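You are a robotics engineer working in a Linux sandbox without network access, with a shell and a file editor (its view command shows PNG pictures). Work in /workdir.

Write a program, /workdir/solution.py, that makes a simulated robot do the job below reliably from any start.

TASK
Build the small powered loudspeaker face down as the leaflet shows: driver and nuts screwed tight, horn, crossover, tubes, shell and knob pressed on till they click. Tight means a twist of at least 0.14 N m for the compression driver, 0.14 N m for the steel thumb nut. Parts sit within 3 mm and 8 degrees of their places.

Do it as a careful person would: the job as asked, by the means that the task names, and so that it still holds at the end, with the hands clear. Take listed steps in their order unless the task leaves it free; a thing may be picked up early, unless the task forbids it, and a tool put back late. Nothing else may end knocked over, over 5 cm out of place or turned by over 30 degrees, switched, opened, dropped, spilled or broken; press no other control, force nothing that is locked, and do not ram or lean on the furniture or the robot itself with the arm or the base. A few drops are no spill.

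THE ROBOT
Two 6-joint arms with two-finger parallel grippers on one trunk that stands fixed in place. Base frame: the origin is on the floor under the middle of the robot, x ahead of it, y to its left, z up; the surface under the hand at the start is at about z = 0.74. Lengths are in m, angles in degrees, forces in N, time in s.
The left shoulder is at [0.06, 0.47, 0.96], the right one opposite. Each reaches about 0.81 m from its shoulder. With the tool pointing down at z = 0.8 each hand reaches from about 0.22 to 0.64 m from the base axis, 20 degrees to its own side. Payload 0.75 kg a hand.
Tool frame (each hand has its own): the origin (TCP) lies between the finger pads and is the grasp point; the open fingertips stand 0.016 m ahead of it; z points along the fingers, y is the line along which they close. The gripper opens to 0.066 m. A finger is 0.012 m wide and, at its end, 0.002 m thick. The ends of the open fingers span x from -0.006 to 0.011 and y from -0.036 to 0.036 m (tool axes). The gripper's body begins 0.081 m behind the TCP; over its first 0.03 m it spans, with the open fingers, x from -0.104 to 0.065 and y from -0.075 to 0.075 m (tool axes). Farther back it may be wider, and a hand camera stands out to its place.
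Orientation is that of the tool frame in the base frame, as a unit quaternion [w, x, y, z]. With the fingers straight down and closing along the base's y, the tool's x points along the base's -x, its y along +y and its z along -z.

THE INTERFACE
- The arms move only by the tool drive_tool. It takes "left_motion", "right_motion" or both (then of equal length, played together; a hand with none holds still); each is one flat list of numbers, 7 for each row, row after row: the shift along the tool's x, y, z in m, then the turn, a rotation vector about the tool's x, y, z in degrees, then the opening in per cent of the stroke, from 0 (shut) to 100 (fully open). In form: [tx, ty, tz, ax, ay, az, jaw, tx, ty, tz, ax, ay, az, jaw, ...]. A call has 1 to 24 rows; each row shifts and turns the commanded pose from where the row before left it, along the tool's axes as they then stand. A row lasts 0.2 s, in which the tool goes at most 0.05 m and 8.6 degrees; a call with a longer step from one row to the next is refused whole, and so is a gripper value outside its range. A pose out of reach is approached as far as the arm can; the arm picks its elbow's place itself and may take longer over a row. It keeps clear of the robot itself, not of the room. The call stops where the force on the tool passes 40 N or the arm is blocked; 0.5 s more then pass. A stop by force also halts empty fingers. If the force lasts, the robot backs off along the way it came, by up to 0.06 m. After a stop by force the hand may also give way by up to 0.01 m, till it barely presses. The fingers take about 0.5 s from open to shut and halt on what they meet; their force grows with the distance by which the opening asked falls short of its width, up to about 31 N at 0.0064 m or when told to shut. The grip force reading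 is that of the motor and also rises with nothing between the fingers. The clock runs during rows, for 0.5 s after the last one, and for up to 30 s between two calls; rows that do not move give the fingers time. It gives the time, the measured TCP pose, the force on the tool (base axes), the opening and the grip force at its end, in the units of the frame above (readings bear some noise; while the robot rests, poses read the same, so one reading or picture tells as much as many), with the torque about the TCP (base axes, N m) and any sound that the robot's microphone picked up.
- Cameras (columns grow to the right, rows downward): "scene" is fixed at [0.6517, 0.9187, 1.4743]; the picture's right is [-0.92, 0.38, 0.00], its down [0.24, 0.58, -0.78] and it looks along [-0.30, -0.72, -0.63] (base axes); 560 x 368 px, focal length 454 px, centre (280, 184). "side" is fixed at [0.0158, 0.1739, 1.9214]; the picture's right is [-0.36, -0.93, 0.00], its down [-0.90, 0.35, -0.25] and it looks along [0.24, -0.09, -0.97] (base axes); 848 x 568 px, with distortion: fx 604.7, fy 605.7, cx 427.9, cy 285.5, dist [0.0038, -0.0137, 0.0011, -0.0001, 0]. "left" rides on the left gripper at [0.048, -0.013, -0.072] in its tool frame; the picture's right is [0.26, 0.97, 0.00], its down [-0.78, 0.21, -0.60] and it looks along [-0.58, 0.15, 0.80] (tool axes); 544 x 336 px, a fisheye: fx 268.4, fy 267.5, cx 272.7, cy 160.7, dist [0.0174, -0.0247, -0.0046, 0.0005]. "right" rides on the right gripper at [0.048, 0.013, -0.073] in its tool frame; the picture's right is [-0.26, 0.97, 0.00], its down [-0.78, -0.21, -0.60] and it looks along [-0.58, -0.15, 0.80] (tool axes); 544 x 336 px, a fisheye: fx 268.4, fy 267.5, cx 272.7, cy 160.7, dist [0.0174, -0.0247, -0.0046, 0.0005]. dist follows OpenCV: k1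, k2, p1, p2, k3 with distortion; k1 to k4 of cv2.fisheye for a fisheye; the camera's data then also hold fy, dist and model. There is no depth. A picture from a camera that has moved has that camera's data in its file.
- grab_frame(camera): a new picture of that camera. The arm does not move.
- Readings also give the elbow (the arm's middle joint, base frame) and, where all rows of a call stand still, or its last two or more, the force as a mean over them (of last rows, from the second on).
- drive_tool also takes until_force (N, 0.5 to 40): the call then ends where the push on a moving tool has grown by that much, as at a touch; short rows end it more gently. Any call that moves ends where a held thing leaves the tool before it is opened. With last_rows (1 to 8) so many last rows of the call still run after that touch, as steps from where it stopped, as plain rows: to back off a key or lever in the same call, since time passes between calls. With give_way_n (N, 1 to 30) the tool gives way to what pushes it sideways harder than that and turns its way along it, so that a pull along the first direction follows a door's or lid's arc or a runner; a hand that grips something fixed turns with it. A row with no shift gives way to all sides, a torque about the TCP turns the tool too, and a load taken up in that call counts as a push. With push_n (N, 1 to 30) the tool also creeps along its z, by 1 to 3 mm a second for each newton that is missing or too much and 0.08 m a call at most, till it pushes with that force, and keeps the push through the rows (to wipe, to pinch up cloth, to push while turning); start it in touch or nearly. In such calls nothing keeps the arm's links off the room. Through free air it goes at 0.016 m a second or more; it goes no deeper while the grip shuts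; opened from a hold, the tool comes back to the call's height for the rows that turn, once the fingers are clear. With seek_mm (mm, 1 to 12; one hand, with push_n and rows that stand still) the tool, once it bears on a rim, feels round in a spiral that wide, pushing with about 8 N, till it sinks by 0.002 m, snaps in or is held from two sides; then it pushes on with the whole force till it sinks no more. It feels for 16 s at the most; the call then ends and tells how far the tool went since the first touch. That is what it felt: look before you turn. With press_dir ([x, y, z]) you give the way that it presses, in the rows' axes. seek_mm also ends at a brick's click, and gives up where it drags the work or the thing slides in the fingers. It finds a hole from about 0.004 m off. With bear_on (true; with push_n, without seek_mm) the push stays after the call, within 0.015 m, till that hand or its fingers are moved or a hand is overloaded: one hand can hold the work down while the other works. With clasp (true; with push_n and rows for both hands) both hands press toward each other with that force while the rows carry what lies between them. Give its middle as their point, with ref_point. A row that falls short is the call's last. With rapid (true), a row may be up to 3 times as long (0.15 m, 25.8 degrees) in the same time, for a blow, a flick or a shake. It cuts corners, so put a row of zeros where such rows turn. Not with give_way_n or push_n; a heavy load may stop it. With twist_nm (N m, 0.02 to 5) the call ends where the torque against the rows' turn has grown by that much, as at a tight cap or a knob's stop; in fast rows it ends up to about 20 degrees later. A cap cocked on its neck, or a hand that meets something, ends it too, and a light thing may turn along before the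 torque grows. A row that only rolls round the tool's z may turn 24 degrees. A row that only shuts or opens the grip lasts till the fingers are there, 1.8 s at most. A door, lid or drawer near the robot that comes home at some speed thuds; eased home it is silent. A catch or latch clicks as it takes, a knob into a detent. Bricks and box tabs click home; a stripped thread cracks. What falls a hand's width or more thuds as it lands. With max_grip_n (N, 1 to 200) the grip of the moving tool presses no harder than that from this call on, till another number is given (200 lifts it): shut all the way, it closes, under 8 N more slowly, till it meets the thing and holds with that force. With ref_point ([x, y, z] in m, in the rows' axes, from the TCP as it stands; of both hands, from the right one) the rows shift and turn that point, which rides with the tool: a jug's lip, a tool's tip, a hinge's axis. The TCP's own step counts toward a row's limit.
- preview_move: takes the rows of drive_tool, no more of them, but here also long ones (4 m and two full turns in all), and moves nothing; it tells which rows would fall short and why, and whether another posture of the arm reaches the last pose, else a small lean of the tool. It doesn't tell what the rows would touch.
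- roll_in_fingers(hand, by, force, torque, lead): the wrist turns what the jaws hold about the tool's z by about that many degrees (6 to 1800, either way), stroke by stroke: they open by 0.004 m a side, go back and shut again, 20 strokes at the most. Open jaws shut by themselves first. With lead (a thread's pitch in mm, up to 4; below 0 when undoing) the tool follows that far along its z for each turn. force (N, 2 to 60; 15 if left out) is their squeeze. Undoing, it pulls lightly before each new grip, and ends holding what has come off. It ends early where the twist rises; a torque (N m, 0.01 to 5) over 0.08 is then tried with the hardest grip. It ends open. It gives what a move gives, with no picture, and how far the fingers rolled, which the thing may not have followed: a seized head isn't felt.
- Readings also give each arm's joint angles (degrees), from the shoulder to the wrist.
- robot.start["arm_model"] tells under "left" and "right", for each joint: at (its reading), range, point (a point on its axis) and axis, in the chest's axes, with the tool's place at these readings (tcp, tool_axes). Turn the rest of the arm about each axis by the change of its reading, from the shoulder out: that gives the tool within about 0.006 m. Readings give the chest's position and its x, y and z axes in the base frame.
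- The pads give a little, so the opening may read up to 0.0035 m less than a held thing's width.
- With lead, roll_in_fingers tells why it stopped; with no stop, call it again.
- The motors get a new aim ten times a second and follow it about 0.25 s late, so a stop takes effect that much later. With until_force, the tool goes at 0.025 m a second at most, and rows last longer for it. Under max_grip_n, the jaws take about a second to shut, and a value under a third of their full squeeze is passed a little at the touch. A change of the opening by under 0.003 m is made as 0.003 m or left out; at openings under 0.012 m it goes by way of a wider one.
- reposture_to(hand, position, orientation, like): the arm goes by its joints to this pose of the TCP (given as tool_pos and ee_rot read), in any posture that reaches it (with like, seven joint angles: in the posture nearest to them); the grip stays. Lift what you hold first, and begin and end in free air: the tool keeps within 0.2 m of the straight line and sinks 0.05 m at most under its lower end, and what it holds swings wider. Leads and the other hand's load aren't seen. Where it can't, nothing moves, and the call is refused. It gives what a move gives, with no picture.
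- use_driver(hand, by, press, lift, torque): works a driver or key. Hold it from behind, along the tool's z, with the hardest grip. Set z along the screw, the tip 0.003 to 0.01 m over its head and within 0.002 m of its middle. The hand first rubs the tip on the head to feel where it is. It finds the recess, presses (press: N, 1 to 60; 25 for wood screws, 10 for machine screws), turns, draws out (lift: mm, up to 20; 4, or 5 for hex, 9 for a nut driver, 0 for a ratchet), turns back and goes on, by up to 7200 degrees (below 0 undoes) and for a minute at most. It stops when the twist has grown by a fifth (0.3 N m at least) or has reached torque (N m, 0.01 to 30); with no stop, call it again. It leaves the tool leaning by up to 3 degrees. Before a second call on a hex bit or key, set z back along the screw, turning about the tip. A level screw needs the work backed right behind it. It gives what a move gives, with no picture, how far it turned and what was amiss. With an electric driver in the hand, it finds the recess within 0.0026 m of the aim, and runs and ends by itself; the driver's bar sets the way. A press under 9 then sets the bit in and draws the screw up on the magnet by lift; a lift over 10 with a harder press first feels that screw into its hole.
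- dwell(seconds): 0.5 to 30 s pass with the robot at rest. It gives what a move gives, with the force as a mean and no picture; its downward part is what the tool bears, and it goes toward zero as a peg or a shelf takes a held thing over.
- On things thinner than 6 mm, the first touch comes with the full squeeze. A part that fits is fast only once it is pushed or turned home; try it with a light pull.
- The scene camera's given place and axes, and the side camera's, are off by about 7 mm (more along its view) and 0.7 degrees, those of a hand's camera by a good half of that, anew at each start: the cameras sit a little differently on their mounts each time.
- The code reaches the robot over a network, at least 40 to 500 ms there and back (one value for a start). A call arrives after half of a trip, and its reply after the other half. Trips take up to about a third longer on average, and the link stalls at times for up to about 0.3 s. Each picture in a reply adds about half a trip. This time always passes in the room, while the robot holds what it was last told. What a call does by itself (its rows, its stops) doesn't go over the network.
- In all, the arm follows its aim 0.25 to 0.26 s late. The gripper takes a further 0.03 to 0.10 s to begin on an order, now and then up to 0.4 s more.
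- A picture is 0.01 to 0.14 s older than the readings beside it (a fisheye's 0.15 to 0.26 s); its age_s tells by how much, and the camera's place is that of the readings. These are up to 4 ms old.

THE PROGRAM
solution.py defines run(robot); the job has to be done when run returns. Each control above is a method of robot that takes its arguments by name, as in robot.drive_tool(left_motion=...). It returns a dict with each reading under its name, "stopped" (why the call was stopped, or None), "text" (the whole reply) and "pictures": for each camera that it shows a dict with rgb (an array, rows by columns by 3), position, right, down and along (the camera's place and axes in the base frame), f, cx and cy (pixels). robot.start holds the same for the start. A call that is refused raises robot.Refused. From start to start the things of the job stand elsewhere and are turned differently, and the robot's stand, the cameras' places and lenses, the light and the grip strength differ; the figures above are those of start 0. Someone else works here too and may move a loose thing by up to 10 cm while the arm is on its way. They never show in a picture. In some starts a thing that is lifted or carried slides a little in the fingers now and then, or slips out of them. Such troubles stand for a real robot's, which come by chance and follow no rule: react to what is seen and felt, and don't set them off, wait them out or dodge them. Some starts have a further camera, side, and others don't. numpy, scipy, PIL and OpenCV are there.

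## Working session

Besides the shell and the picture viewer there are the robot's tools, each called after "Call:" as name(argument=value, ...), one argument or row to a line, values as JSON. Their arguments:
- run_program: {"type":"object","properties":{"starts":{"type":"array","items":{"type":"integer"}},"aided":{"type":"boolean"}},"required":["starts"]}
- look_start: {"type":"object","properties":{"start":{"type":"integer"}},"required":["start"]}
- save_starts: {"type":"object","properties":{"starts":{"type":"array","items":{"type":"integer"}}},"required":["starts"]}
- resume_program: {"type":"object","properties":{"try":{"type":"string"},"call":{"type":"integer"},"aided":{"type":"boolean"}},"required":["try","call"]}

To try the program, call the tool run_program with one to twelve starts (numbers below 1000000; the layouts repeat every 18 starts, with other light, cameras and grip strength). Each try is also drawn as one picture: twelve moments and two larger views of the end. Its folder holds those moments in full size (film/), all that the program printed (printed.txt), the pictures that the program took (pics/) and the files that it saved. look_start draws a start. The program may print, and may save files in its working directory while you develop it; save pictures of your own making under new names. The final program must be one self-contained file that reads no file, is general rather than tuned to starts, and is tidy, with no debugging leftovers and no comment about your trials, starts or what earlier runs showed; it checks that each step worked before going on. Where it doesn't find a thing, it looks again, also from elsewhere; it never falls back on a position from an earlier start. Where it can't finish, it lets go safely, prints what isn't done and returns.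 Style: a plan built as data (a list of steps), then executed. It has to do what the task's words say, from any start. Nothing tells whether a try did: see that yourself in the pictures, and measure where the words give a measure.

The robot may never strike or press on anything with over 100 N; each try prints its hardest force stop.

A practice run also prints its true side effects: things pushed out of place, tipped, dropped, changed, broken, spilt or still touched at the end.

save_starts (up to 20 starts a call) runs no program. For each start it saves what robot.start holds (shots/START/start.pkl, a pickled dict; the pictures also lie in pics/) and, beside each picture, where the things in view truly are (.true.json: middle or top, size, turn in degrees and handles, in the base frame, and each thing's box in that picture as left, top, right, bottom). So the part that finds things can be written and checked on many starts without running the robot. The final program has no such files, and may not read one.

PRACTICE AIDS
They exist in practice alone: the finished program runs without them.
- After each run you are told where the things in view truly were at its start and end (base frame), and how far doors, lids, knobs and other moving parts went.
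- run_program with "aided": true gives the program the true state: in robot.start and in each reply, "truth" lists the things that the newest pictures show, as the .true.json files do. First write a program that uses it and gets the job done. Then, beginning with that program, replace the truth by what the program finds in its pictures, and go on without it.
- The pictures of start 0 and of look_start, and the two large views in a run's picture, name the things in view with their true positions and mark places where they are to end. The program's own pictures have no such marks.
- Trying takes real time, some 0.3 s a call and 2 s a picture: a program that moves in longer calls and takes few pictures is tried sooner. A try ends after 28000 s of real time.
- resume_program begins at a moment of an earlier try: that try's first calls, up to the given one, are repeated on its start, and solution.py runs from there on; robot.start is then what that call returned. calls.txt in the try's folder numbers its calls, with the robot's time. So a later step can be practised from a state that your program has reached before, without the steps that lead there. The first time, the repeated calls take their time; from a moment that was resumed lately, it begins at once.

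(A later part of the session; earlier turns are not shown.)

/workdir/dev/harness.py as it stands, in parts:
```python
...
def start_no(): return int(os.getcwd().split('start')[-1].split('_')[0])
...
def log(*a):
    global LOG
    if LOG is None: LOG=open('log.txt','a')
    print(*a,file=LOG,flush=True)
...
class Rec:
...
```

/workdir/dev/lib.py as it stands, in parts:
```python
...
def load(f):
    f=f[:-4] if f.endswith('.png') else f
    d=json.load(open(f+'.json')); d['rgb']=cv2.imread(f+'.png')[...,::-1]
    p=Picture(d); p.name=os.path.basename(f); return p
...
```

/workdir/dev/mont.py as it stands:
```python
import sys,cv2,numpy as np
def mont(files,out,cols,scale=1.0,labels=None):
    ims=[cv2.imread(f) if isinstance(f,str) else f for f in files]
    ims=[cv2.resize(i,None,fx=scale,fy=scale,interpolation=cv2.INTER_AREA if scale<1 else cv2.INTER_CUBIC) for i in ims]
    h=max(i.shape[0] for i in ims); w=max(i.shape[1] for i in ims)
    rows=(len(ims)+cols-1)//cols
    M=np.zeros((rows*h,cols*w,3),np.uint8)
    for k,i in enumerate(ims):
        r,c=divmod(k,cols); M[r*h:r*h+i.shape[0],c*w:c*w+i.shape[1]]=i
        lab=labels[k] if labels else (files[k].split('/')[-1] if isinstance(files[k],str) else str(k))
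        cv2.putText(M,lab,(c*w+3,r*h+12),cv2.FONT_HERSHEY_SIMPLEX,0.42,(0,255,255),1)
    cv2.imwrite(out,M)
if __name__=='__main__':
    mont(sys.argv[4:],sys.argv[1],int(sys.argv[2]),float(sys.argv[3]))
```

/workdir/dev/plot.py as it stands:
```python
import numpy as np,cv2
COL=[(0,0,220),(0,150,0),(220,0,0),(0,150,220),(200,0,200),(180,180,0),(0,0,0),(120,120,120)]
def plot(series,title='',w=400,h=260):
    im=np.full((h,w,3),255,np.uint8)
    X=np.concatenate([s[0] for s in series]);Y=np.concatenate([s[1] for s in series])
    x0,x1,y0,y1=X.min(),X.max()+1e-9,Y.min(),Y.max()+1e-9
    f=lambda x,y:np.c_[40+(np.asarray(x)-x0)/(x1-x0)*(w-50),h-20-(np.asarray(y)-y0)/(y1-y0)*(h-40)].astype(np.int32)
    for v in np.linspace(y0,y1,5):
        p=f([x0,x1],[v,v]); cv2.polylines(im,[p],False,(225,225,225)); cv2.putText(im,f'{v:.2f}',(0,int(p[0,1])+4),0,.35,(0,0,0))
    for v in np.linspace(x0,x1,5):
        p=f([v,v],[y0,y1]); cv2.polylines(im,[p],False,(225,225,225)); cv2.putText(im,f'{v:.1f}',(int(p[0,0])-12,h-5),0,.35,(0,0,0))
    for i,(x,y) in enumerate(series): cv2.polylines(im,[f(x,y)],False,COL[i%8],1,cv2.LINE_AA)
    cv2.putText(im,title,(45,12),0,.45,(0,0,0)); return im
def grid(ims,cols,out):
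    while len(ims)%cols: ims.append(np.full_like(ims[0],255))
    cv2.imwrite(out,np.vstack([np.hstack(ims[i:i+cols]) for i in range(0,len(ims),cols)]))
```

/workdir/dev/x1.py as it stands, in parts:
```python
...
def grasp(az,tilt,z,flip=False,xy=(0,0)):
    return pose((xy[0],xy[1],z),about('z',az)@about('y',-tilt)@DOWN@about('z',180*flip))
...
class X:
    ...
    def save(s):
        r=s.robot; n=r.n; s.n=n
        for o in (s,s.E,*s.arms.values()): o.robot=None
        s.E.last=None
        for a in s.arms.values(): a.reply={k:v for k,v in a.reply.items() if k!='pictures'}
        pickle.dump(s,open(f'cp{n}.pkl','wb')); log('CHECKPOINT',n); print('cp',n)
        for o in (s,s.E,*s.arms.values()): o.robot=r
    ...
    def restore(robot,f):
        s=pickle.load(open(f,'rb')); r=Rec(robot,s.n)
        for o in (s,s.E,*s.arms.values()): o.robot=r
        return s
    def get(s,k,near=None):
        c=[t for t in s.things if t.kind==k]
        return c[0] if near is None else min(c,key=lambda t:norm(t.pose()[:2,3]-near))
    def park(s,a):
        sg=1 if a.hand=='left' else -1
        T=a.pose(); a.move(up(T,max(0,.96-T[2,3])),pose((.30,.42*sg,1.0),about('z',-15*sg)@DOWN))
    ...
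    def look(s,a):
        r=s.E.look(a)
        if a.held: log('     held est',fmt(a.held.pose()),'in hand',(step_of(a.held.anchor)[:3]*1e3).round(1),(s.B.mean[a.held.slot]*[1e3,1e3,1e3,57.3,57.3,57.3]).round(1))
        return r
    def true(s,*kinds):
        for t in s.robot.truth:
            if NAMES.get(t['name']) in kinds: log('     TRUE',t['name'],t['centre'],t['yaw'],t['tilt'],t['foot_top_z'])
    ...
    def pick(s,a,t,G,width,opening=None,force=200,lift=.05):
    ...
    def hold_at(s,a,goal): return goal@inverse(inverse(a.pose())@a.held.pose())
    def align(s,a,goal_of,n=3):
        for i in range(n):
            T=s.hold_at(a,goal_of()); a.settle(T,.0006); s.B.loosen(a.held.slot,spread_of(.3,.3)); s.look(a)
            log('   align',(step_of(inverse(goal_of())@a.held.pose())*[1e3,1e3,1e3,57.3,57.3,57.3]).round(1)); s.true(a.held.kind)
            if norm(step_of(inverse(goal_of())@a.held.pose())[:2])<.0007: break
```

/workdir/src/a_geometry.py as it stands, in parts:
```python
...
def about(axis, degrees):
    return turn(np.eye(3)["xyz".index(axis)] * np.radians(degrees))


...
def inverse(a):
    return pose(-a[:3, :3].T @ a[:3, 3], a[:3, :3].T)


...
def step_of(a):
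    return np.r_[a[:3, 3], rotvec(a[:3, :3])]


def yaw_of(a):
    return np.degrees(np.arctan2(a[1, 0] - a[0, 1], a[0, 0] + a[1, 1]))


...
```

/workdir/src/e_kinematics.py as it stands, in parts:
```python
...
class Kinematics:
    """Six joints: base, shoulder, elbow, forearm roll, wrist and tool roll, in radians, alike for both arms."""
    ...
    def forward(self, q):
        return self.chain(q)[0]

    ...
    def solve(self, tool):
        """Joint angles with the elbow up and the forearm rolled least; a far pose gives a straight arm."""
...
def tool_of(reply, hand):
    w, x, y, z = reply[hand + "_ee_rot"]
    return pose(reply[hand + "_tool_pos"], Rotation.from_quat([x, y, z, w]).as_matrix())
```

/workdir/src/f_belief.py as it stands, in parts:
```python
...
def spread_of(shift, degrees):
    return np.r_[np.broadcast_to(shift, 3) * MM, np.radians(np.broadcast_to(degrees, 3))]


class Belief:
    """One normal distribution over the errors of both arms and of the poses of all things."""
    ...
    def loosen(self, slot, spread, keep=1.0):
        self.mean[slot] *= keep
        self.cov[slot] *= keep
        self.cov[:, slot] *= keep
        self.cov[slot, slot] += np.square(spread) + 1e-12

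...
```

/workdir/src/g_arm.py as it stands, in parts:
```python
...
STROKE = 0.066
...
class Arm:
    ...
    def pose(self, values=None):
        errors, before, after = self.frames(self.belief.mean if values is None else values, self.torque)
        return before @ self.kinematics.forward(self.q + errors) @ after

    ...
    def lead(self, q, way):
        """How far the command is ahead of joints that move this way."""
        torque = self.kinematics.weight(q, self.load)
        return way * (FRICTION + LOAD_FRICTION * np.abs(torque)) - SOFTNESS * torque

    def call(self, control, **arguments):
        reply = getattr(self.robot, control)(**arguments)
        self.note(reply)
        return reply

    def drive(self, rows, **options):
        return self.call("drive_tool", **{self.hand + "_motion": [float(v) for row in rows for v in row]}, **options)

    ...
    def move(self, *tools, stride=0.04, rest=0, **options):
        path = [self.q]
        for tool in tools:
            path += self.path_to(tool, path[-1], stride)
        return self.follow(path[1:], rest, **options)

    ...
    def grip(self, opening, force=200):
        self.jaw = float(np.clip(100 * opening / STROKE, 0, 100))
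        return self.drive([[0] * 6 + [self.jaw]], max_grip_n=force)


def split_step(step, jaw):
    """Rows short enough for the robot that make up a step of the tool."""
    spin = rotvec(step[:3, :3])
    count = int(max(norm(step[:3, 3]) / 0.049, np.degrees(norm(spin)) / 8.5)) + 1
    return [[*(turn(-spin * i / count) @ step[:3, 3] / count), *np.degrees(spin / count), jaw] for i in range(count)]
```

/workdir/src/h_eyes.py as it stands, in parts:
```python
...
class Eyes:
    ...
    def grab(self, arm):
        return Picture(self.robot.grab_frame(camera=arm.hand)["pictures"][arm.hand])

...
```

View /workdir/view/a.png

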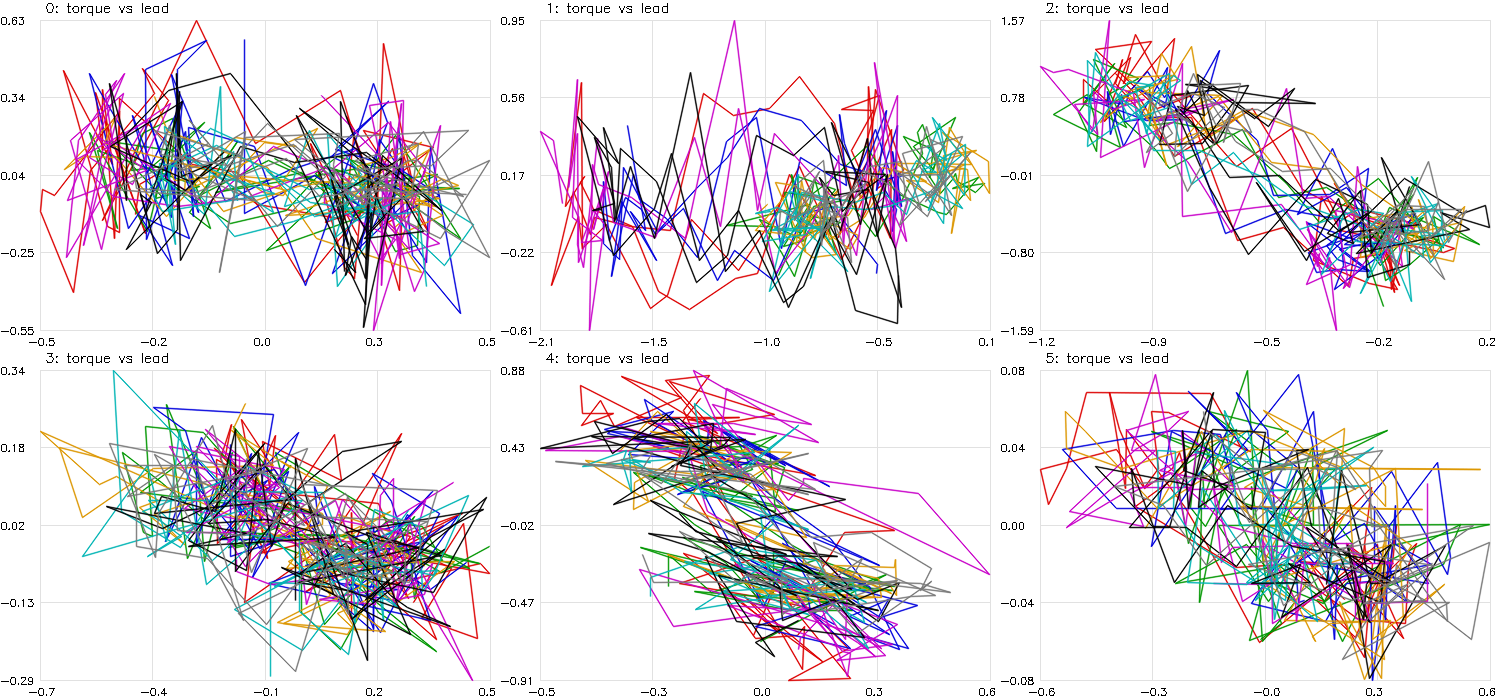

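```bash
cd /workdir/runs/009_start1/fit; python3 /workdir/dev/mont.py /workdir/view/a.png 2 0.65 0021* 0028* 0034* 0048*
```

```text
(no output)
```

View /workdir/view/a.png

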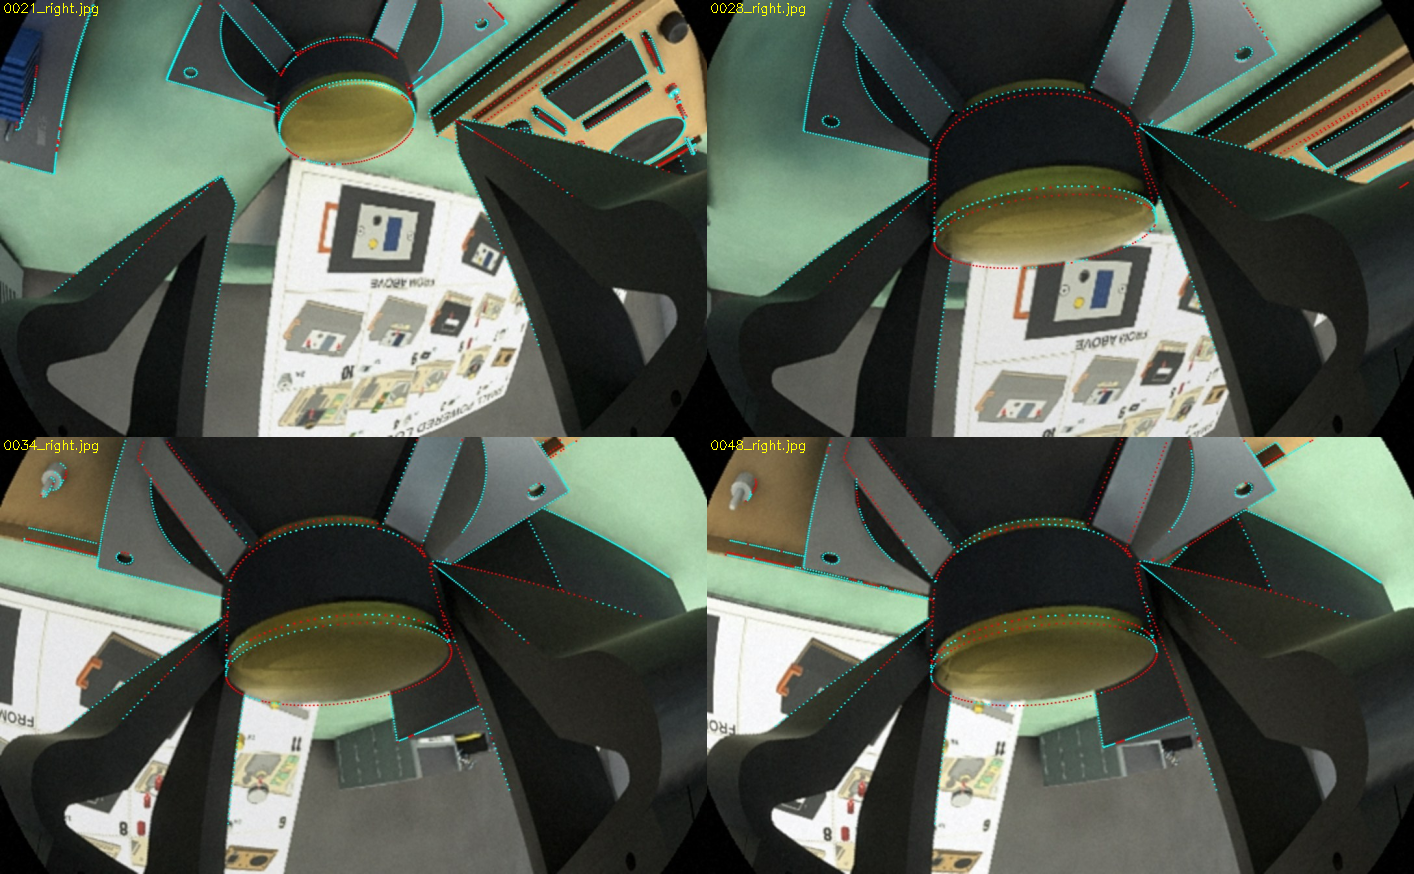

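```bash
cd /workdir; cat > solution.py <<'EOF'
import sys; sys.path.insert(0,'/workdir/dev')
from x1 import *
def run(robot):
    r=Rec(robot); B=Belief(); n=start_no(); rng=np.random.default_rng(n); out=[]
    h=('left','right')[n%2]; sg=1 if h=='left' else -1
    a=Arm(r,B,h); o=Arm(r,B,('right','left')[n%2]); o.move(pose((.30,-.42*sg,1.0),DOWN))
    K=a.kinematics
    for P in (pose((.43,.05*sg,.90),about('z',-40*sg)@DOWN),pose((.36,.15*sg,.88),about('z',-40*sg)@DOWN)):
        a.move(P,rest=1)
        for rows,frac in ((1,1.0),(4,1.0),(1,.7),(4,.7)):
            for i in range(24):
                goal=K.solve(pose(rng.uniform(-1,1,3)*.002)@P); q0=a.q; w0=a.way
                way=np.where(np.abs(goal-q0)>np.radians(.04),np.sign(goal-q0),w0)
                c0=q0+a.lead(q0,w0*frac); c1=goal+a.lead(goal,way*frac); R=[]
                for k in range(rows): R+=split_step(inverse(K.forward(c0+(c1-c0)*k/rows))@K.forward(c0+(c1-c0)*(k+1)/rows),100)
                a.drive(R+[[0]*6+[100]]); a.way=way
                out.append((rows,frac,q0,w0,goal,way,c1-c0,a.q,(K.forward(a.q)-K.forward(goal))[:3,3]))
    pickle.dump(out,open('out.pkl','wb'))
EOF
```

```text
(no output)
```

Call:
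run_program(
  starts=[2,3],
)

```text
start 2: the program ran to its end; ended at 284 s after 195 calls; force stops 0; side effects: none; picture: runs/010_start2/film.png
truly, at the start (base frame, m): speaker baffle middle [0.5, 0.069, 0.759], turned -91.0 degrees; woofer middle [0.55, -0.16, 0.768], turned -87.0 degrees; amplifier plate middle [0.635, -0.361, 0.756], turned -168.0 degrees; tweeter horn middle [0.387, -0.139, 0.762], turned -86.0 degrees; compression driver middle [0.371, -0.297, 0.754], turned -139.0 degrees; crossover board middle [0.401, -0.423, 0.75], turned -99.0 degrees; red port tube middle [0.247, 0.205, 0.753], turned 17.0 degrees; red port tube middle [0.306, 0.065, 0.753], turned -73.0 degrees; rear shell middle [0.517, 0.45, 0.795], turned -180.0 degrees; steel thumb nut middle [0.296, -0.006, 0.751], turned -39.0 degrees; steel thumb nut middle [0.33, 0.241, 0.751], turned -101.0 degrees; steel thumb nut middle [0.454, 0.302, 0.751], turned -29.0 degrees; steel thumb nut middle [0.329, 0.342, 0.751], turned 172.0 degrees; yellow volume knob middle [0.369, 0.071, 0.748], turned -51.0 degrees
truly, at the end (base frame, m): speaker baffle middle [0.5, 0.069, 0.759], turned -91.0 degrees; woofer middle [0.55, -0.16, 0.768], turned -87.0 degrees; amplifier plate middle [0.635, -0.361, 0.756], turned -168.0 degrees; tweeter horn middle [0.387, -0.139, 0.762], turned -86.0 degrees; compression driver middle [0.371, -0.297, 0.754], turned -139.0 degrees; crossover board middle [0.401, -0.423, 0.75], turned -99.0 degrees; red port tube middle [0.247, 0.205, 0.753], turned 17.0 degrees; red port tube middle [0.306, 0.065, 0.753], turned -73.0 degrees; rear shell middle [0.517, 0.45, 0.795], turned -180.0 degrees; steel thumb nut middle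 [0.296, -0.006, 0.751], turned -39.0 degrees; steel thumb nut middle [0.33, 0.241, 0.751], turned -101.0 degrees; steel thumb nut middle [0.454, 0.302, 0.751], turned -29.0 degrees; steel thumb nut middle [0.329, 0.342, 0.751], turned 172.0 degrees; yellow volume knob middle [0.369, 0.071, 0.748], turned -51.0 degrees; leaflet middle [0.773, 0.095, 0.873], turned -79.0 degrees

start 3: the program ran to its end; ended at 251 s after 195 calls; force stops 0; side effects: none; picture: runs/010_start3/film.png
truly, at the start (base frame, m): speaker baffle middle [0.505, 0.046, 0.759], turned -84.0 degrees; woofer middle [0.578, -0.21, 0.768], turned -85.0 degrees; amplifier plate middle [0.587, -0.415, 0.756], turned 105.0 degrees; tweeter horn middle [0.447, -0.199, 0.762], turned -80.0 degrees; compression driver middle [0.344, -0.31, 0.754], turned 80.0 degrees; crossover board middle [0.407, -0.502, 0.75], turned -120.0 degrees; red port tube middle [0.354, 0.046, 0.753], turned -27.0 degrees; red port tube middle [0.282, -0.04, 0.753], turned -101.0 degrees; rear shell middle [0.428, 0.361, 0.795], turned -2.0 degrees; steel thumb nut middle [0.275, 0.083, 0.751], turned 138.0 degrees; steel thumb nut middle [0.296, 0.195, 0.751], turned 164.0 degrees; steel thumb nut middle [0.309, -0.107, 0.751], turned 106.0 degrees; steel thumb nut middle [0.331, -0.162, 0.751], turned 162.0 degrees; yellow volume knob middle [0.348, -0.22, 0.748], turned -84.0 degrees; leaflet middle [0.765, 0.131, 0.873], turned -88.0 degrees
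truly, at the end (base frame, m): speaker baffle middle [0.505, 0.046, 0.759], turned -84.0 degrees; woofer middle [0.578, -0.21, 0.768], turned -85.0 degrees; amplifier plate middle [0.587, -0.415, 0.756], turned 105.0 degrees; tweeter horn middle [0.447, -0.199, 0.762], turned -80.0 degrees; compression driver middle [0.344, -0.31, 0.754], turned 80.0 degrees; crossover board middle [0.407, -0.502, 0.75], turned -120.0 degrees; red port tube middle [0.354, 0.046, 0.753], turned -27.0 degrees; red port tube middle [0.282, -0.04, 0.753], turned -101.0 degrees; rear shell middle [0.428, 0.361, 0.795], turned -2.0 degrees; steel thumb nut middle [0.275, 0.083, 0.751], turned 138.0 degrees; steel thumb nut middle [0.296, 0.195, 0.751], turned 164.0 degrees; steel thumb nut middle [0.309, -0.107, 0.751], turned 106.0 degrees; steel thumb nut middle [0.331, -0.162, 0.751], turned 162.0 degrees; yellow volume knob middle [0.348, -0.22, 0.748], turned -84.0 degrees
```

```bash
cd /workdir/dev; cat > e6.py <<'EOF'
from lib import *
from plot import *
for s in (2,3):
  o=pickle.load(open(f'/workdir/runs/010_start{s}/out.pkl','rb'))
  for b in range(8):
    p=o[24*b+1:24*b+24]
    e=np.array([np.degrees(x[7]-x[4])*x[5] for x in p]); rev=np.array([x[3]!=x[5] for x in p])
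    m=lambda k:np.array([e[k[:,j],j].mean() for j in range(6)]).round(2)
    sd=lambda k:np.array([e[k[:,j],j].std() for j in range(3)]).round(2)
    print(s,p[0][:2],'xyz rms',np.sqrt((np.array([x[8] for x in p])**2).mean(0)).round(4)*1e3,'over rev',m(rev),sd(rev),'same',m(~rev)[:3],sd(~rev))
EOF
python3 e6.py
```

```text
2 (1, 1.0) xyz rms [1.  1.1 1.3] over rev [ 0.02 -0.15 -0.05  0.16  0.16 -0.16] [0.09 0.23 0.45] same [0.04 0.03 0.26] [0.09 0.29 0.7 ]
2 (4, 1.0) xyz rms [1.  1.1 2.4] over rev [ 0.01 -0.21 -0.07  0.12  0.06 -0.16] [0.1  0.22 0.46] same [0.08 0.14 0.1 ] [0.05 0.08 0.47]
2 (1, 0.7) xyz rms [0.8 1.2 2.9] over rev [-0.12 -0.31 -0.18  0.1   0.02 -0.08] [0.04 0.2  0.36] same [-0.04 -0.08  0.04] [0.07 0.24 0.46]
2 (4, 0.7) xyz rms [1.  1.1 3. ] over rev [-0.1  -0.32 -0.13  0.06  0.02 -0.12] [0.05 0.24 0.36] same [-0.    0.02  0.25] [0.07 0.17 0.37]
2 (1, 1.0) xyz rms [0.8 1.  0.8] over rev [-0.02 -0.12 -0.03  0.22  0.25 -0.02] [0.1  0.07 0.2 ] same [ 0.05 -0.02  0.06] [0.07 0.09 0.18]
2 (4, 1.0) xyz rms [1.3 1.  0.9] over rev [ 0.07 -0.12 -0.08  0.21  0.15 -0.  ] [0.08 0.09 0.2 ] same [0.05 0.06 0.09] [0.08 0.08 0.18]
2 (1, 0.7) xyz rms [0.9 1.3 1.3] over rev [-0.08 -0.2  -0.3   0.09  0.12 -0.06] [0.04 0.14 0.19] same [-0.03 -0.04  0.17] [0.1  0.19 0.33]
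2 (4, 0.7) xyz rms [1.1 1.4 1.4] over rev [-0.09 -0.27 -0.27  0.07  0.16 -0.19] [0.11 0.22 0.19] same [ 0.07 -0.    0.01] [0.1  0.15 0.24]
3 (1, 1.0) xyz rms [0.9 1.1 1.4] over rev [-0.03  0.    0.19  0.13  0.08 -0.21] [0.06 0.22 0.55] same [-0.    0.13  0.33] [0.08 0.29 0.58]
3 (4, 1.0) xyz rms [1.2 1.3 2. ] over rev [-0.05 -0.09 -0.    0.13 -0.02 -0.1 ] [0.08 0.35 0.53] same [0.04 0.12 0.47] [0.1  0.19 0.46]
3 (1, 0.7) xyz rms [0.9 1.3 2.4] over rev [-0.16 -0.3  -0.4  -0.01 -0.06 -0.2 ] [0.09 0.19 0.39] same [-0.03 -0.08  0.33] [0.06 0.19 0.4 ]
3 (4, 0.7) xyz rms [1.  1.1 2.3] over rev [-0.13 -0.3  -0.09  0.02  0.06 -0.22] [0.07 0.18 0.39] same [-0.01  0.13  0.27] [0.11 0.17 0.31]
3 (1, 1.0) xyz rms [1.2 1.1 0.9] over rev [ 0.   -0.17 -0.18  0.18  0.11 -0.19] [0.09 0.08 0.26] same [-0.01  0.1   0.14] [0.16 0.12 0.23]
3 (4, 1.0) xyz rms [1.3 1.  0.6] over rev [-0.01 -0.08 -0.07  0.21  0.26 -0.05] [0.09 0.11 0.17] same [0.08 0.02 0.07] [0.07 0.1  0.15]
3 (1, 0.7) xyz rms [1.3 1.1 1.2] over rev [-0.1  -0.2  -0.23  0.1   0.18 -0.12] [0.06 0.1  0.12] same [-0.04 -0.08  0.05] [0.07 0.14 0.19]
3 (4, 0.7) xyz rms [1.3 1.3 1.3] over rev [-0.12 -0.22 -0.25  0.13  0.02 -0.13] [0.05 0.11 0.16] same [ 0.01 -0.04  0.11] [0.09 0.14 0.16]
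```

```bash
cd /workdir/dev; cat > e7.py <<'EOF'
from lib import *
for s in (0,1):
  lg=pickle.load(open(f'/workdir/runs/008_start{s}/log.pkl','rb')); st=lg[0][2]
  o=pickle.load(open(f'/workdir/runs/008_start{s}/out.pkl','rb'))
  R=[r for n,kw,r in lg if n=='drive_tool']
  for h in('left','right'):
    K=Kinematics(st['arm_model'][h],np.array(st['chest position']))
    J=np.array([np.radians(r[h+'_joint angles'])[list(TURNING)]*K.signs for r in R]); I=np.array([K.solve(tool_of(r,h)) for r in R]); C=np.array([a[1][h][0] for a in o])
    D=np.array([step_of(inverse(K.forward(j))@tool_of(r,h)) for j,r in zip(J,R)])
    seg=[slice(30,38),slice(84,92)]
    print(s,h,'FK(j)-pose mean',(D.mean(0)*[1e3,1e3,1e3,57,57,57]).round(2),'sd',(D.std(0)*[1e3,1e3,1e3,57,57,57]).round(2))
    print('   j-cmd sd',np.degrees(np.mean([(J-C)[k].std(0) for k in seg],0)).round(3),' ik-cmd sd',np.degrees(np.mean([(I-C)[k].std(0) for k in seg],0)).round(3))
    E=np.array([step_of(inverse(K.forward(c))@tool_of(r,h)) for c,r in zip(C,R)])
    print('   pose-cmd sd',(np.mean([E[k].std(0) for k in seg],0)*[1e3,1e3,1e3,57,57,57]).round(2))
print(np.degrees(J[26:40]).round(2))
print(np.degrees(I[26:40]).round(2))
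print(json.load(open('/workdir/runs/009_start1/pics/'+sorted(os.listdir('/workdir/runs/009_start1/pics'))[-2])))
EOF
python3 e7.py
```

```text
0 left FK(j)-pose mean [-0.09 -0.01 -0.1   0.   -0.04 -0.03] sd [0.25 0.24 0.27 0.05 0.08 0.06]
   j-cmd sd [0.08  0.1   0.085 0.121 0.119 0.187]  ik-cmd sd [0.061 0.075 0.08  0.13  0.11  0.166]
   pose-cmd sd [0.27 0.47 0.37 0.12 0.11 0.11]
0 right FK(j)-pose mean [-0.11  0.06 -0.08 -0.01 -0.05  0.04] sd [0.24 0.26 0.24 0.05 0.07 0.06]
   j-cmd sd [0.107 0.106 0.082 0.127 0.121 0.227]  ik-cmd sd [0.121 0.109 0.11  0.17  0.126 0.27 ]
   pose-cmd sd [0.49 0.25 0.28 0.13 0.14 0.14]
1 left FK(j)-pose mean [ 0.16 -0.18  0.    0.   -0.05 -0.05] sd [0.21 0.26 0.27 0.05 0.06 0.06]
   j-cmd sd [0.073 0.082 0.104 0.14  0.093 0.143]  ik-cmd sd [0.058 0.089 0.1   0.135 0.102 0.144]
   pose-cmd sd [0.48 0.35 0.28 0.12 0.11 0.1 ]
1 right FK(j)-pose mean [ 0.16  0.2   0.15  0.01 -0.04  0.04] sd [0.24 0.23 0.24 0.05 0.07 0.07]
   j-cmd sd [0.082 0.076 0.09  0.108 0.151 0.099]  ik-cmd sd [0.101 0.085 0.097 0.138 0.165 0.126]
   pose-cmd sd [0.42 0.41 0.31 0.12 0.14 0.15]
[[44.4 24.2 92.7  0.5 64.4  4.5]
 [44.2 24.2 92.7  0.5 64.4  4.2]
 [44.2 24.3 92.7  0.  64.1  4.1]
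 [44.1 24.7 92.4  0.  64.1  3.9]
 [43.8 24.9 92.2 -0.5 64.   3.7]
 [43.8 24.9 92.1 -0.5 63.7  3.7]
 [43.6 25.1 92.  -0.5 63.6  3.5]
 [43.3 25.3 91.7 -0.8 63.6  3.3]
 [43.3 25.6 91.4 -0.9 63.6  3.3]
 [43.1 25.6 91.3 -1.  63.1  3.1]
 [42.8 25.7 91.3 -1.  63.1  2.8]
 [42.8 25.7 91.3 -1.3 62.9  2.5]
 [42.8 25.7 91.3 -1.3 62.9  2.5]
 [42.8 25.8 91.2 -1.3 62.9  2.5]]
[[44.43 24.12 92.88  0.52 64.3   4.47]
 [44.19 24.14 92.83  0.51 64.33  4.23]
 [44.2  24.26 92.81  0.01 64.05  4.21]
 [44.11 24.62 92.62  0.   63.88  3.98]
 [43.9  24.9  92.23 -0.52 64.08  3.9 ]
 [43.78 24.91 92.18 -0.5  63.61  3.76]
 [43.62 25.02 92.08 -0.5  63.59  3.6 ]
 [43.38 25.34 91.76 -0.79 63.58  3.5 ]
 [43.4  25.55 91.49 -1.01 63.47  3.46]
 [43.06 25.6  91.42 -0.81 63.03  3.08]
 [42.82 25.63 91.49 -0.98 62.88  2.92]
 [42.79 25.73 91.32 -1.27 62.92  2.51]
 [42.8  25.68 91.41 -1.32 62.78  2.54]
 [42.79 25.72 91.34 -1.32 62.81  2.53]]
{'position': [0.3834, 0.0465, 0.8656], 'right': [-0.6379, 0.7538, 0.1575], 'down': [0.3774, 0.1278, 0.9171], 'along': [0.6713, 0.6445, -0.3661], 'f': 268.4, 'cx': 272.7, 'cy': 160.7, 'fy': 267.5, 'dist': [0.0174, -0.0247, -0.0046, 0.0005], 'model': 'fisheye', 'age_s': 0.236}
```

```bash
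cd /workdir; sed -i 's/^FRICTION = .*/FRICTION = np.radians([0.24, 0.09, 0.06, 0.12, 0.05, 0.2])/' src/g_arm.py; cat >> dev/x1.py <<'EOF'
    def press(s,a,force,rows=3,**kw):
        d=a.kinematics.forward(a.q)[:3,:3].T@(a.kinematics.forward(a.q)[:3,:3]@a.pose()[:3,:3].T@(0,0,-1))
        return a.drive([[0]*6+[a.jaw]]*rows,push_n=force,press_dir=d.tolist(),**kw)
    def release(s,a,parent,width,back=.05):
        t=a.held; T=t.pose(); a.held=None; a.load=0
        t.put(parent,inverse(parent.pose())@T if parent else T,spread_of(1.5,1.5)); a.grip(min(STROKE,width+.012)); a.drive([[0]*6+[a.jaw]])
        a.move(a.pose()@pose((0,0,-back)),stride=.015,rest=1); s.look(a)
def rel(a,b): return (step_of(inverse(a)@b)*[1e3,1e3,1e3,57.3,57.3,57.3]).round(1)
EOF
cat > solution.py <<'EOF'
import sys; sys.path.insert(0,'/workdir/dev')
from x1 import *
def run(robot):
    s=X.restore(robot,'/workdir/runs/009_start1/cp48.pkl')
    L,R=s.arms['left'],s.arms['right']; w=s.get('woofer'); b=s.get('baffle'); R.load=.55
    site=lambda z:b.pose()@pose((-.068,0,.019+z))
    for i in range(2):
        s.press(R,8,seek_mm=5); s.B.loosen(w.slot,spread_of(1,2)); s.look(R); s.true('woofer','baffle'); log(rel(site(0),w.pose()))
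    s.save()
    s.release(R,b,.053); s.true('woofer','baffle'); log(rel(site(0),w.pose())); s.park(R); s.save()
    n=s.get('nut',(.279,.116))
    s.pick(L,n,grasp(-45-yaw_of(n.pose()),0,.024),.021,lift=.05); s.save()
    stud=lambda z:b.pose()@pose((-.118,-.05,.038+z))@pose(rotation=about('z',yaw_of(inverse(b.pose())@n.pose())))
    L.move(s.hold_at(L,stud(.03)),stride=.02,rest=1); s.look(L)
    L.move(s.hold_at(L,stud(.006)),stride=.01,rest=1); s.look(L)
    s.align(L,lambda:stud(.005)); s.save()
    L.move(s.hold_at(L,stud(-.016)),stride=.004,until_force=4); s.look(L); s.true('nut'); log(rel(stud(0),n.pose())); s.save()
EOF
```

```text
(no output)
```

Call:
resume_program(
  try="009_start1",
  call=48,
  aided=true,
)

```text
start 1: the program ran to its end; ended at 147 s after 30 calls; force stops 0; side effects: sp nut is still touched; picture: runs/011_start1/film.png
truly, at the start (base frame, m): speaker baffle middle [0.44, 0.03, 0.759], turned -90.0 degrees; woofer middle [0.509, -0.199, 0.768], turned -97.0 degrees; amplifier plate middle [0.556, -0.378, 0.756], turned -14.0 degrees; tweeter horn middle [0.366, -0.191, 0.762], turned -158.0 degrees; compression driver middle [0.297, -0.333, 0.754], turned -109.0 degrees; crossover board middle [0.283, -0.468, 0.75], turned -180.0 degrees; red port tube middle [0.26, -0.208, 0.753], turned -155.0 degrees; red port tube middle [0.231, -0.045, 0.753], turned 16.0 degrees; rear shell middle [0.439, 0.389, 0.795], turned 110.0 degrees; steel thumb nut middle [0.279, 0.116, 0.751], turned 172.0 degrees; steel thumb nut middle [0.274, -0.134, 0.751], turned -17.0 degrees; steel thumb nut middle [0.303, -0.08, 0.751], turned 109.0 degrees; steel thumb nut middle [0.369, -0.297, 0.751], turned -109.0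 degrees; yellow volume knob middle [0.215, -0.399, 0.748], turned 170.0 degrees; leaflet middle [0.716, 0.031, 0.873], turned -93.0 degrees
truly, at the end (base frame, m): speaker baffle middle [0.441, 0.032, 0.759], turned -90.0 degrees; woofer middle [0.441, 0.101, 0.788], turned -90.0 degrees; amplifier plate middle [0.556, -0.378, 0.756], turned -14.0 degrees; tweeter horn middle [0.366, -0.191, 0.762], turned -158.0 degrees; compression driver middle [0.297, -0.333, 0.754], turned -109.0 degrees; crossover board middle [0.283, -0.468, 0.75], turned -180.0 degrees; red port tube middle [0.26, -0.208, 0.753], turned -155.0 degrees; red port tube middle [0.231, -0.045, 0.753], turned 16.0 degrees; rear shell middle [0.439, 0.389, 0.795], turned 110.0 degrees; steel thumb nut middle [0.39, 0.148, 0.789], turned 171.0 degrees; steel thumb nut middle [0.274, -0.134, 0.751], turned -17.0 degrees; steel thumb nut middle [0.303, -0.08, 0.751], turned 109.0 degrees; steel thumb nut middle [0.369, -0.297, 0.751], turned -109.0 degrees; yellow volume knob middle [0.215, -0.399, 0.748], turned 170.0 degrees; leaflet middle [0.716, 0.031, 0.873], turned -93.0 degrees
truly, parts that move: bench power supply volts knob turns from 0 (shut) to 270 (open) degrees: 0 at the start, 0 to 0 on the way, 0 at the end
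cp 52
cp 57
cp 70
cp 76
cp 78
```

```bash
cd /workdir/runs; d=$(ls -td */ | head -1); echo $d; cut -c1-520 $d/log.txt
```

```text
011_start1/
  #49 t=89.3 drive_tool {'right_motion': 3, 'push_n': 8, 'press_dir': [0.53, 0.0, 0.85], 'seek_mm': 5} pos=[0.4389, 0.0979, 0.8109] F=[0.1, 0.0, 1.6] M=[0.1, -0.06, 0.0] w=0.0527 g=31.3 STOP stopped in row 3 (right hand): it sank and bears again, or is held from two sides; the commanded pose is now the measured one the right tool went since the first touch: [-0.0033, -0.005, -0.0188] | stopped in row 3 (right hand): it sank and bears again, or is held from two sides; the commanded pose is now the measured one
  #50 look right 0.37s baffle:0.63/287 woofer:0.48/493 shell:0.88/170 fingers 0.57
     held est (439.6,96.4,758.6) yaw -89.8 tilt 2.8 in hand [26.1  0.2 39.4] [ 0.6 -1.   0.2  1.7 -1.4  0.7]
     TRUE speaker baffle [0.438, 0.029, 0.759] -90.0 0 [0.74, 0.778]
     TRUE woofer [0.439, 0.097, 0.788] -91.0 0 [0.76, 0.816]
[ 1.1 -0.1 -0.4  2.1  1.9  0.2]
  #51 t=107.3 drive_tool {'right_motion': 3, 'push_n': 8, 'press_dir': [0.55, -0.0, 0.83], 'seek_mm': 5} pos=[0.4421, 0.1023, 0.8098] F=[-3.0, -8.2, 4.6] M=[0.19, -0.01, 0.01] w=0.0527 g=32.0  the right tool went since the first touch: [0.0031, 0.0045, -0.0011]
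  #52 look right 0.37s baffle:0.52/270 woofer:0.50/485 shell:0.77/181 fingers 0.56
     held est (442.9,99.8,757.3) yaw -89.2 tilt 2.8 in hand [26.1  0.2 39.4] [ 0.7 -1.2 -1.   2.4 -0.9  1.4]
     TRUE speaker baffle [0.441, 0.032, 0.759] -90.0 0 [0.74, 0.778]
     TRUE woofer [0.442, 0.101, 0.788] -90.0 0 [0.76, 0.816]
[-2.3  3.2 -1.8  2.2  1.7  0.8]
CHECKPOINT 52
  #53 t=109.2 drive_tool {'right_motion': 1, 'max_grip_n': 200} pos=[0.4383, 0.1054, 0.8072] F=[-2.0, -5.1, 1.2] M=[0.0, -0.04, 0.01] w=0.0646 g=0.9  
  #54 t=110.4 drive_tool {'right_motion': 1} pos=[0.4382, 0.1056, 0.8073] F=[-1.5, -4.9, 1.4] M=[0.01, -0.13, -0.02] w=0.0649 g=1.2  
  #55 t=112.4 drive_tool {'right_motion': 6} pos=[0.4216, 0.0835, 0.8476] F=[3.0, 4.2, -1.2] M=[-0.02, 0.04, 0.0] w=0.0646 g=0.0  
  #56 look right 0.32s baffle:0.56/314 woofer:0.60/526 shell:0.83/283 fingers 0.60
     TRUE speaker baffle [0.441, 0.032, 0.759] -90.0 0 [0.74, 0.778]
     TRUE woofer [0.441, 0.101, 0.788] -90.0 0 [0.76, 0.816]
[-3.   2.1 -1.4  1.7  1.7  0.2]
  #57 t=118.1 drive_tool {'right_motion': 21} pos=[0.3023, -0.4186, 1.0004] F=[1.2, 0.5, 0.2] M=[0.02, -0.05, -0.03] w=0.0646 g=0.1  
CHECKPOINT 57
  #58 t=122.1 drive_tool {'left_motion': 16} pos=[0.2782, 0.1091, 0.8222] F=[0.3, 0.2, -0.6] M=[0.0, 0.05, 0.02] w=0.0409 g=0.0  
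  #59 look left 0.54s baffle:0.73/884 woofer:0.58/120 amplifier:0.70/17 tube:0.64/4 shell:0.80/59 nut:0.55/32 fingers 0.92
  #60 t=124.5 drive_tool {'left_motion': 3} pos=[0.2772, 0.108, 0.7946] F=[0.8, -0.2, 0.6] M=[0.04, 0.06, 0.0] w=0.0409 g=0.0  
  #61 look left 0.49s baffle:0.67/977 woofer:0.59/121 amplifier:0.60/4 shell:0.85/51 nut:0.65/47 fingers 0.94
  #62 t=127.0 drive_tool {'left_motion': 4} pos=[0.2767, 0.1101, 0.7659] F=[0.2, 0.0, 1.2] M=[0.03, 0.0, 0.01] w=0.0409 g=0.0  
  #63 t=128.1 drive_tool {'left_motion': 2} pos=[0.2753, 0.1098, 0.7643] F=[-1.8, 3.1, 0.9] M=[-0.03, -0.02, -0.01] w=0.0409 g=0.0  
  #64 t=129.3 drive_tool {'left_motion': 2} pos=[0.2759, 0.109, 0.7639] F=[-0.8, 2.3, 1.0] M=[-0.01, 0.0, 0.01] w=0.0409 g=0.0  
miss (0.000770708921120605, 0.07605393904880392)
  #65 look left 0.40s baffle:0.70/522 woofer:0.35/59 shell:0.93/22 nut:0.73/69 fingers 0.94
  #66 t=131.3 drive_tool {'left_motion': 1, 'max_grip_n': 200} pos=[0.276, 0.1087, 0.7638] F=[-1.0, 1.9, 0.2] M=[-0.04, 0.03, 0.0] w=0.0196 g=33.5  
  #67 t=132.5 drive_tool {'left_motion': 2} pos=[0.2761, 0.1086, 0.7639] F=[-1.3, 1.4, 1.4] M=[-0.01, -0.01, 0.04] w=0.0196 g=32.4  
  #68 look left 0.40s baffle:0.65/294 woofer:0.30/36 shell:0.62/32 nut:0.71/69 fingers 0.89
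  grasp error mm [ 0.1  0.2 -0.7]
  #69 t=135.3 drive_tool {'left_motion': 6} pos=[0.2761, 0.1088, 0.8134] F=[-0.3, 0.5, -2.2] M=[0.0, 0.0, -0.02] w=0.0196 g=32.9  
  #70 look left 0.54s baffle:0.71/636 woofer:0.54/32 tube:0.00/16 shell:0.76/60 nut:0.74/69 fingers 0.91
     held est (276.1,115.3,789.5) yaw 171.9 tilt 0.7 in hand [ 0.1  0.2 23.3] [ 0.  -0.2  0.   0.1  0.3  0. ]
     TRUE steel thumb nut [0.278, 0.116, 0.8] 171.0 0 [0.789, 0.811]
     TRUE steel thumb nut [0.274, -0.134, 0.751] -17.0 0 [0.74, 0.762]
     TRUE steel thumb nut [0.303, -0.08, 0.751] 109.0 0 [0.74, 0.762]
     TRUE steel thumb nut [0.369, -0.297, 0.751] -109.0 0 [0.74, 0.762]
CHECKPOINT 70
  #71 t=138.8 drive_tool {'left_motion': 9} pos=[0.3898, 0.142, 0.8326] F=[-1.2, 2.2, 0.0] M=[-0.04, 0.01, 0.0] w=0.0196 g=32.9  
  #72 look left 0.49s baffle:0.45/222 woofer:0.56/232 shell:0.48/127 nut:0.78/68 fingers 0.83
     held est (389.3,147.4,809.1) yaw 171.7 tilt 0.5 in hand [ 0.1  0.2 23.3] [ 0.  -0.3 -0.   0.3  0.2  0. ]
  #73 t=141.5 drive_tool {'left_motion': 5} pos=[0.3916, 0.1414, 0.8085] F=[0.4, -0.4, 0.7] M=[0.0, 0.04, 0.01] w=0.0196 g=33.1  
  #74 look left 0.58s baffle:0.38/187 woofer:0.50/267 shell:0.37/145 nut:0.81/66 fingers 0.80
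     held est (391.6,146.6,784.9) yaw 171.3 tilt 0.2 in hand [ 0.1  0.2 23.3] [-0.  -0.3 -0.   0.4  0.1  0. ]
  #75 t=143.7 drive_tool {'left_motion': 2} pos=[0.3902, 0.1427, 0.8067] F=[1.0, -1.8, -0.6] M=[0.06, 0.03, -0.03] w=0.0196 g=33.0  
  #76 look left 0.58s baffle:0.36/175 woofer:0.52/254 shell:0.42/138 nut:0.82/65 fingers 0.80
     held est (389.9,147.7,783.0) yaw 171.4 tilt 0.1 in hand [ 0.1  0.2 23.3] [-0.  -0.3 -0.1  0.5  0.1  0. ]
   align [-0.1 -0.1 -0.1  0.   0.1  0. ]
     TRUE steel thumb nut [0.391, 0.149, 0.794] 171.0 0 [0.783, 0.805]
     TRUE steel thumb nut [0.274, -0.134, 0.751] -17.0 0 [0.74, 0.762]
     TRUE steel thumb nut [0.303, -0.08, 0.751] 109.0 0 [0.74, 0.762]
     TRUE steel thumb nut [0.369, -0.297, 0.751] -109.0 0 [0.74, 0.762]
CHECKPOINT 76
  #77 t=146.4 drive_tool {'left_motion': 7, 'until_force': 4} pos=[0.3894, 0.1422, 0.8016] F=[-0.6, -0.7, 1.0] M=[-0.02, -0.03, -0.01] w=0.0196 g=32.9 STOP stopped in row 5 (left hand): the force on the tool changed by as much as was asked; the commanded pose now lies on the row's line, as far along as the tool got stopped in row 5 (left hand): the force on the tool changed by as much as was asked; the commanded pose now lies on the row's line, as far along as the tool got
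  #78 look left 0.52s baffle:0.33/161 woofer:0.48/252 shell:0.47/140 nut:0.80/67 fingers 0.79
     held est (389.2,147.1,778.0) yaw 171.5 tilt 0.3 in hand [ 0.1  0.2 23.3] [ 0.  -0.3 -0.1  0.5  0.3  0. ]
     TRUE steel thumb nut [0.39, 0.148, 0.789] 171.0 2 [0.777, 0.8]
     TRUE steel thumb nut [0.274, -0.134, 0.751] -17.0 0 [0.74, 0.762]
     TRUE steel thumb nut [0.303, -0.08, 0.751] 109.0 0 [0.74, 0.762]
     TRUE steel thumb nut [0.369, -0.297, 0.751] -109.0 0 [0.74, 0.762]
[ 0.6  0.6 -0.1  0.2 -0.3 -0. ]
CHECKPOINT 78
```

```bash
cd /workdir/runs/011_start1/fit; python3 /workdir/dev/mont.py /workdir/view/a.png 2 0.65 0061* 0070* 0072* 0078*
```

```text
(no output)
```

View /workdir/view/a.png

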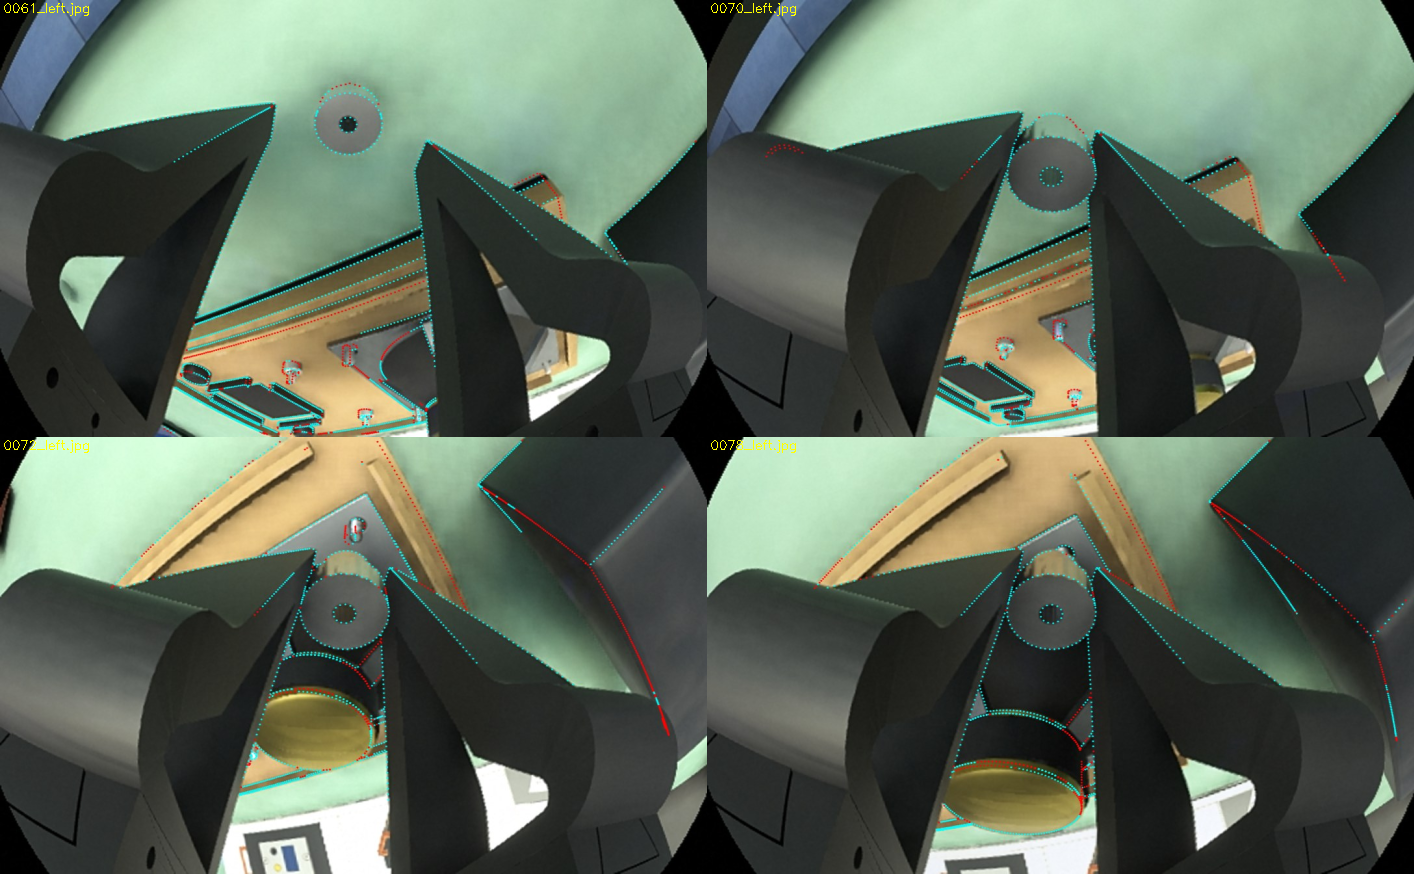

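```bash
cd /workdir; cat > solution.py <<'EOF'
import sys; sys.path.insert(0,'/workdir/dev')
from x1 import *
def run(robot):
    s=X.restore(robot,'/workdir/runs/011_start1/cp78.pkl')
    L,R=s.arms['left'],s.arms['right']; n=L.held
    def chk(): 
        s.E.grab(L); log('     TRUE',[(t['name'][:7],t['centre'],t['yaw'],t['tilt']) for t in s.robot.truth if t['name'][:7] in('steel t','speaker') and t['centre'][0]>.38])
    s.press(L,5,seek_mm=3); chk()
    for i in range(5):
        L.call('roll_in_fingers',hand='left',by=360,force=15,torque=.2,lead=1.0); chk()
EOF
sed -i "s/^    return ' | '.join(l for l in text.split('\\\\n') if l and not re.match(r'(left_/    return ' | '.join(l for l in text.split('\\\\n') if l and not re.match(r'(stopped in|left_/" dev/harness.py; grep -n "re.match" dev/harness.py
cat > dev/last.sh <<'EOF'
cd /workdir/runs; d=$(ls -d */ | sort | tail -1); echo $d; cut -c1-${1:-420} $d/log.txt
EOF
```

```text
26:    return ' | '.join(l for l in text.split('\n') if l and not re.match(r'(stopped in|left_|right_|chest|clock|left joints allow|right joints allow|truth)',l))[:600]
```

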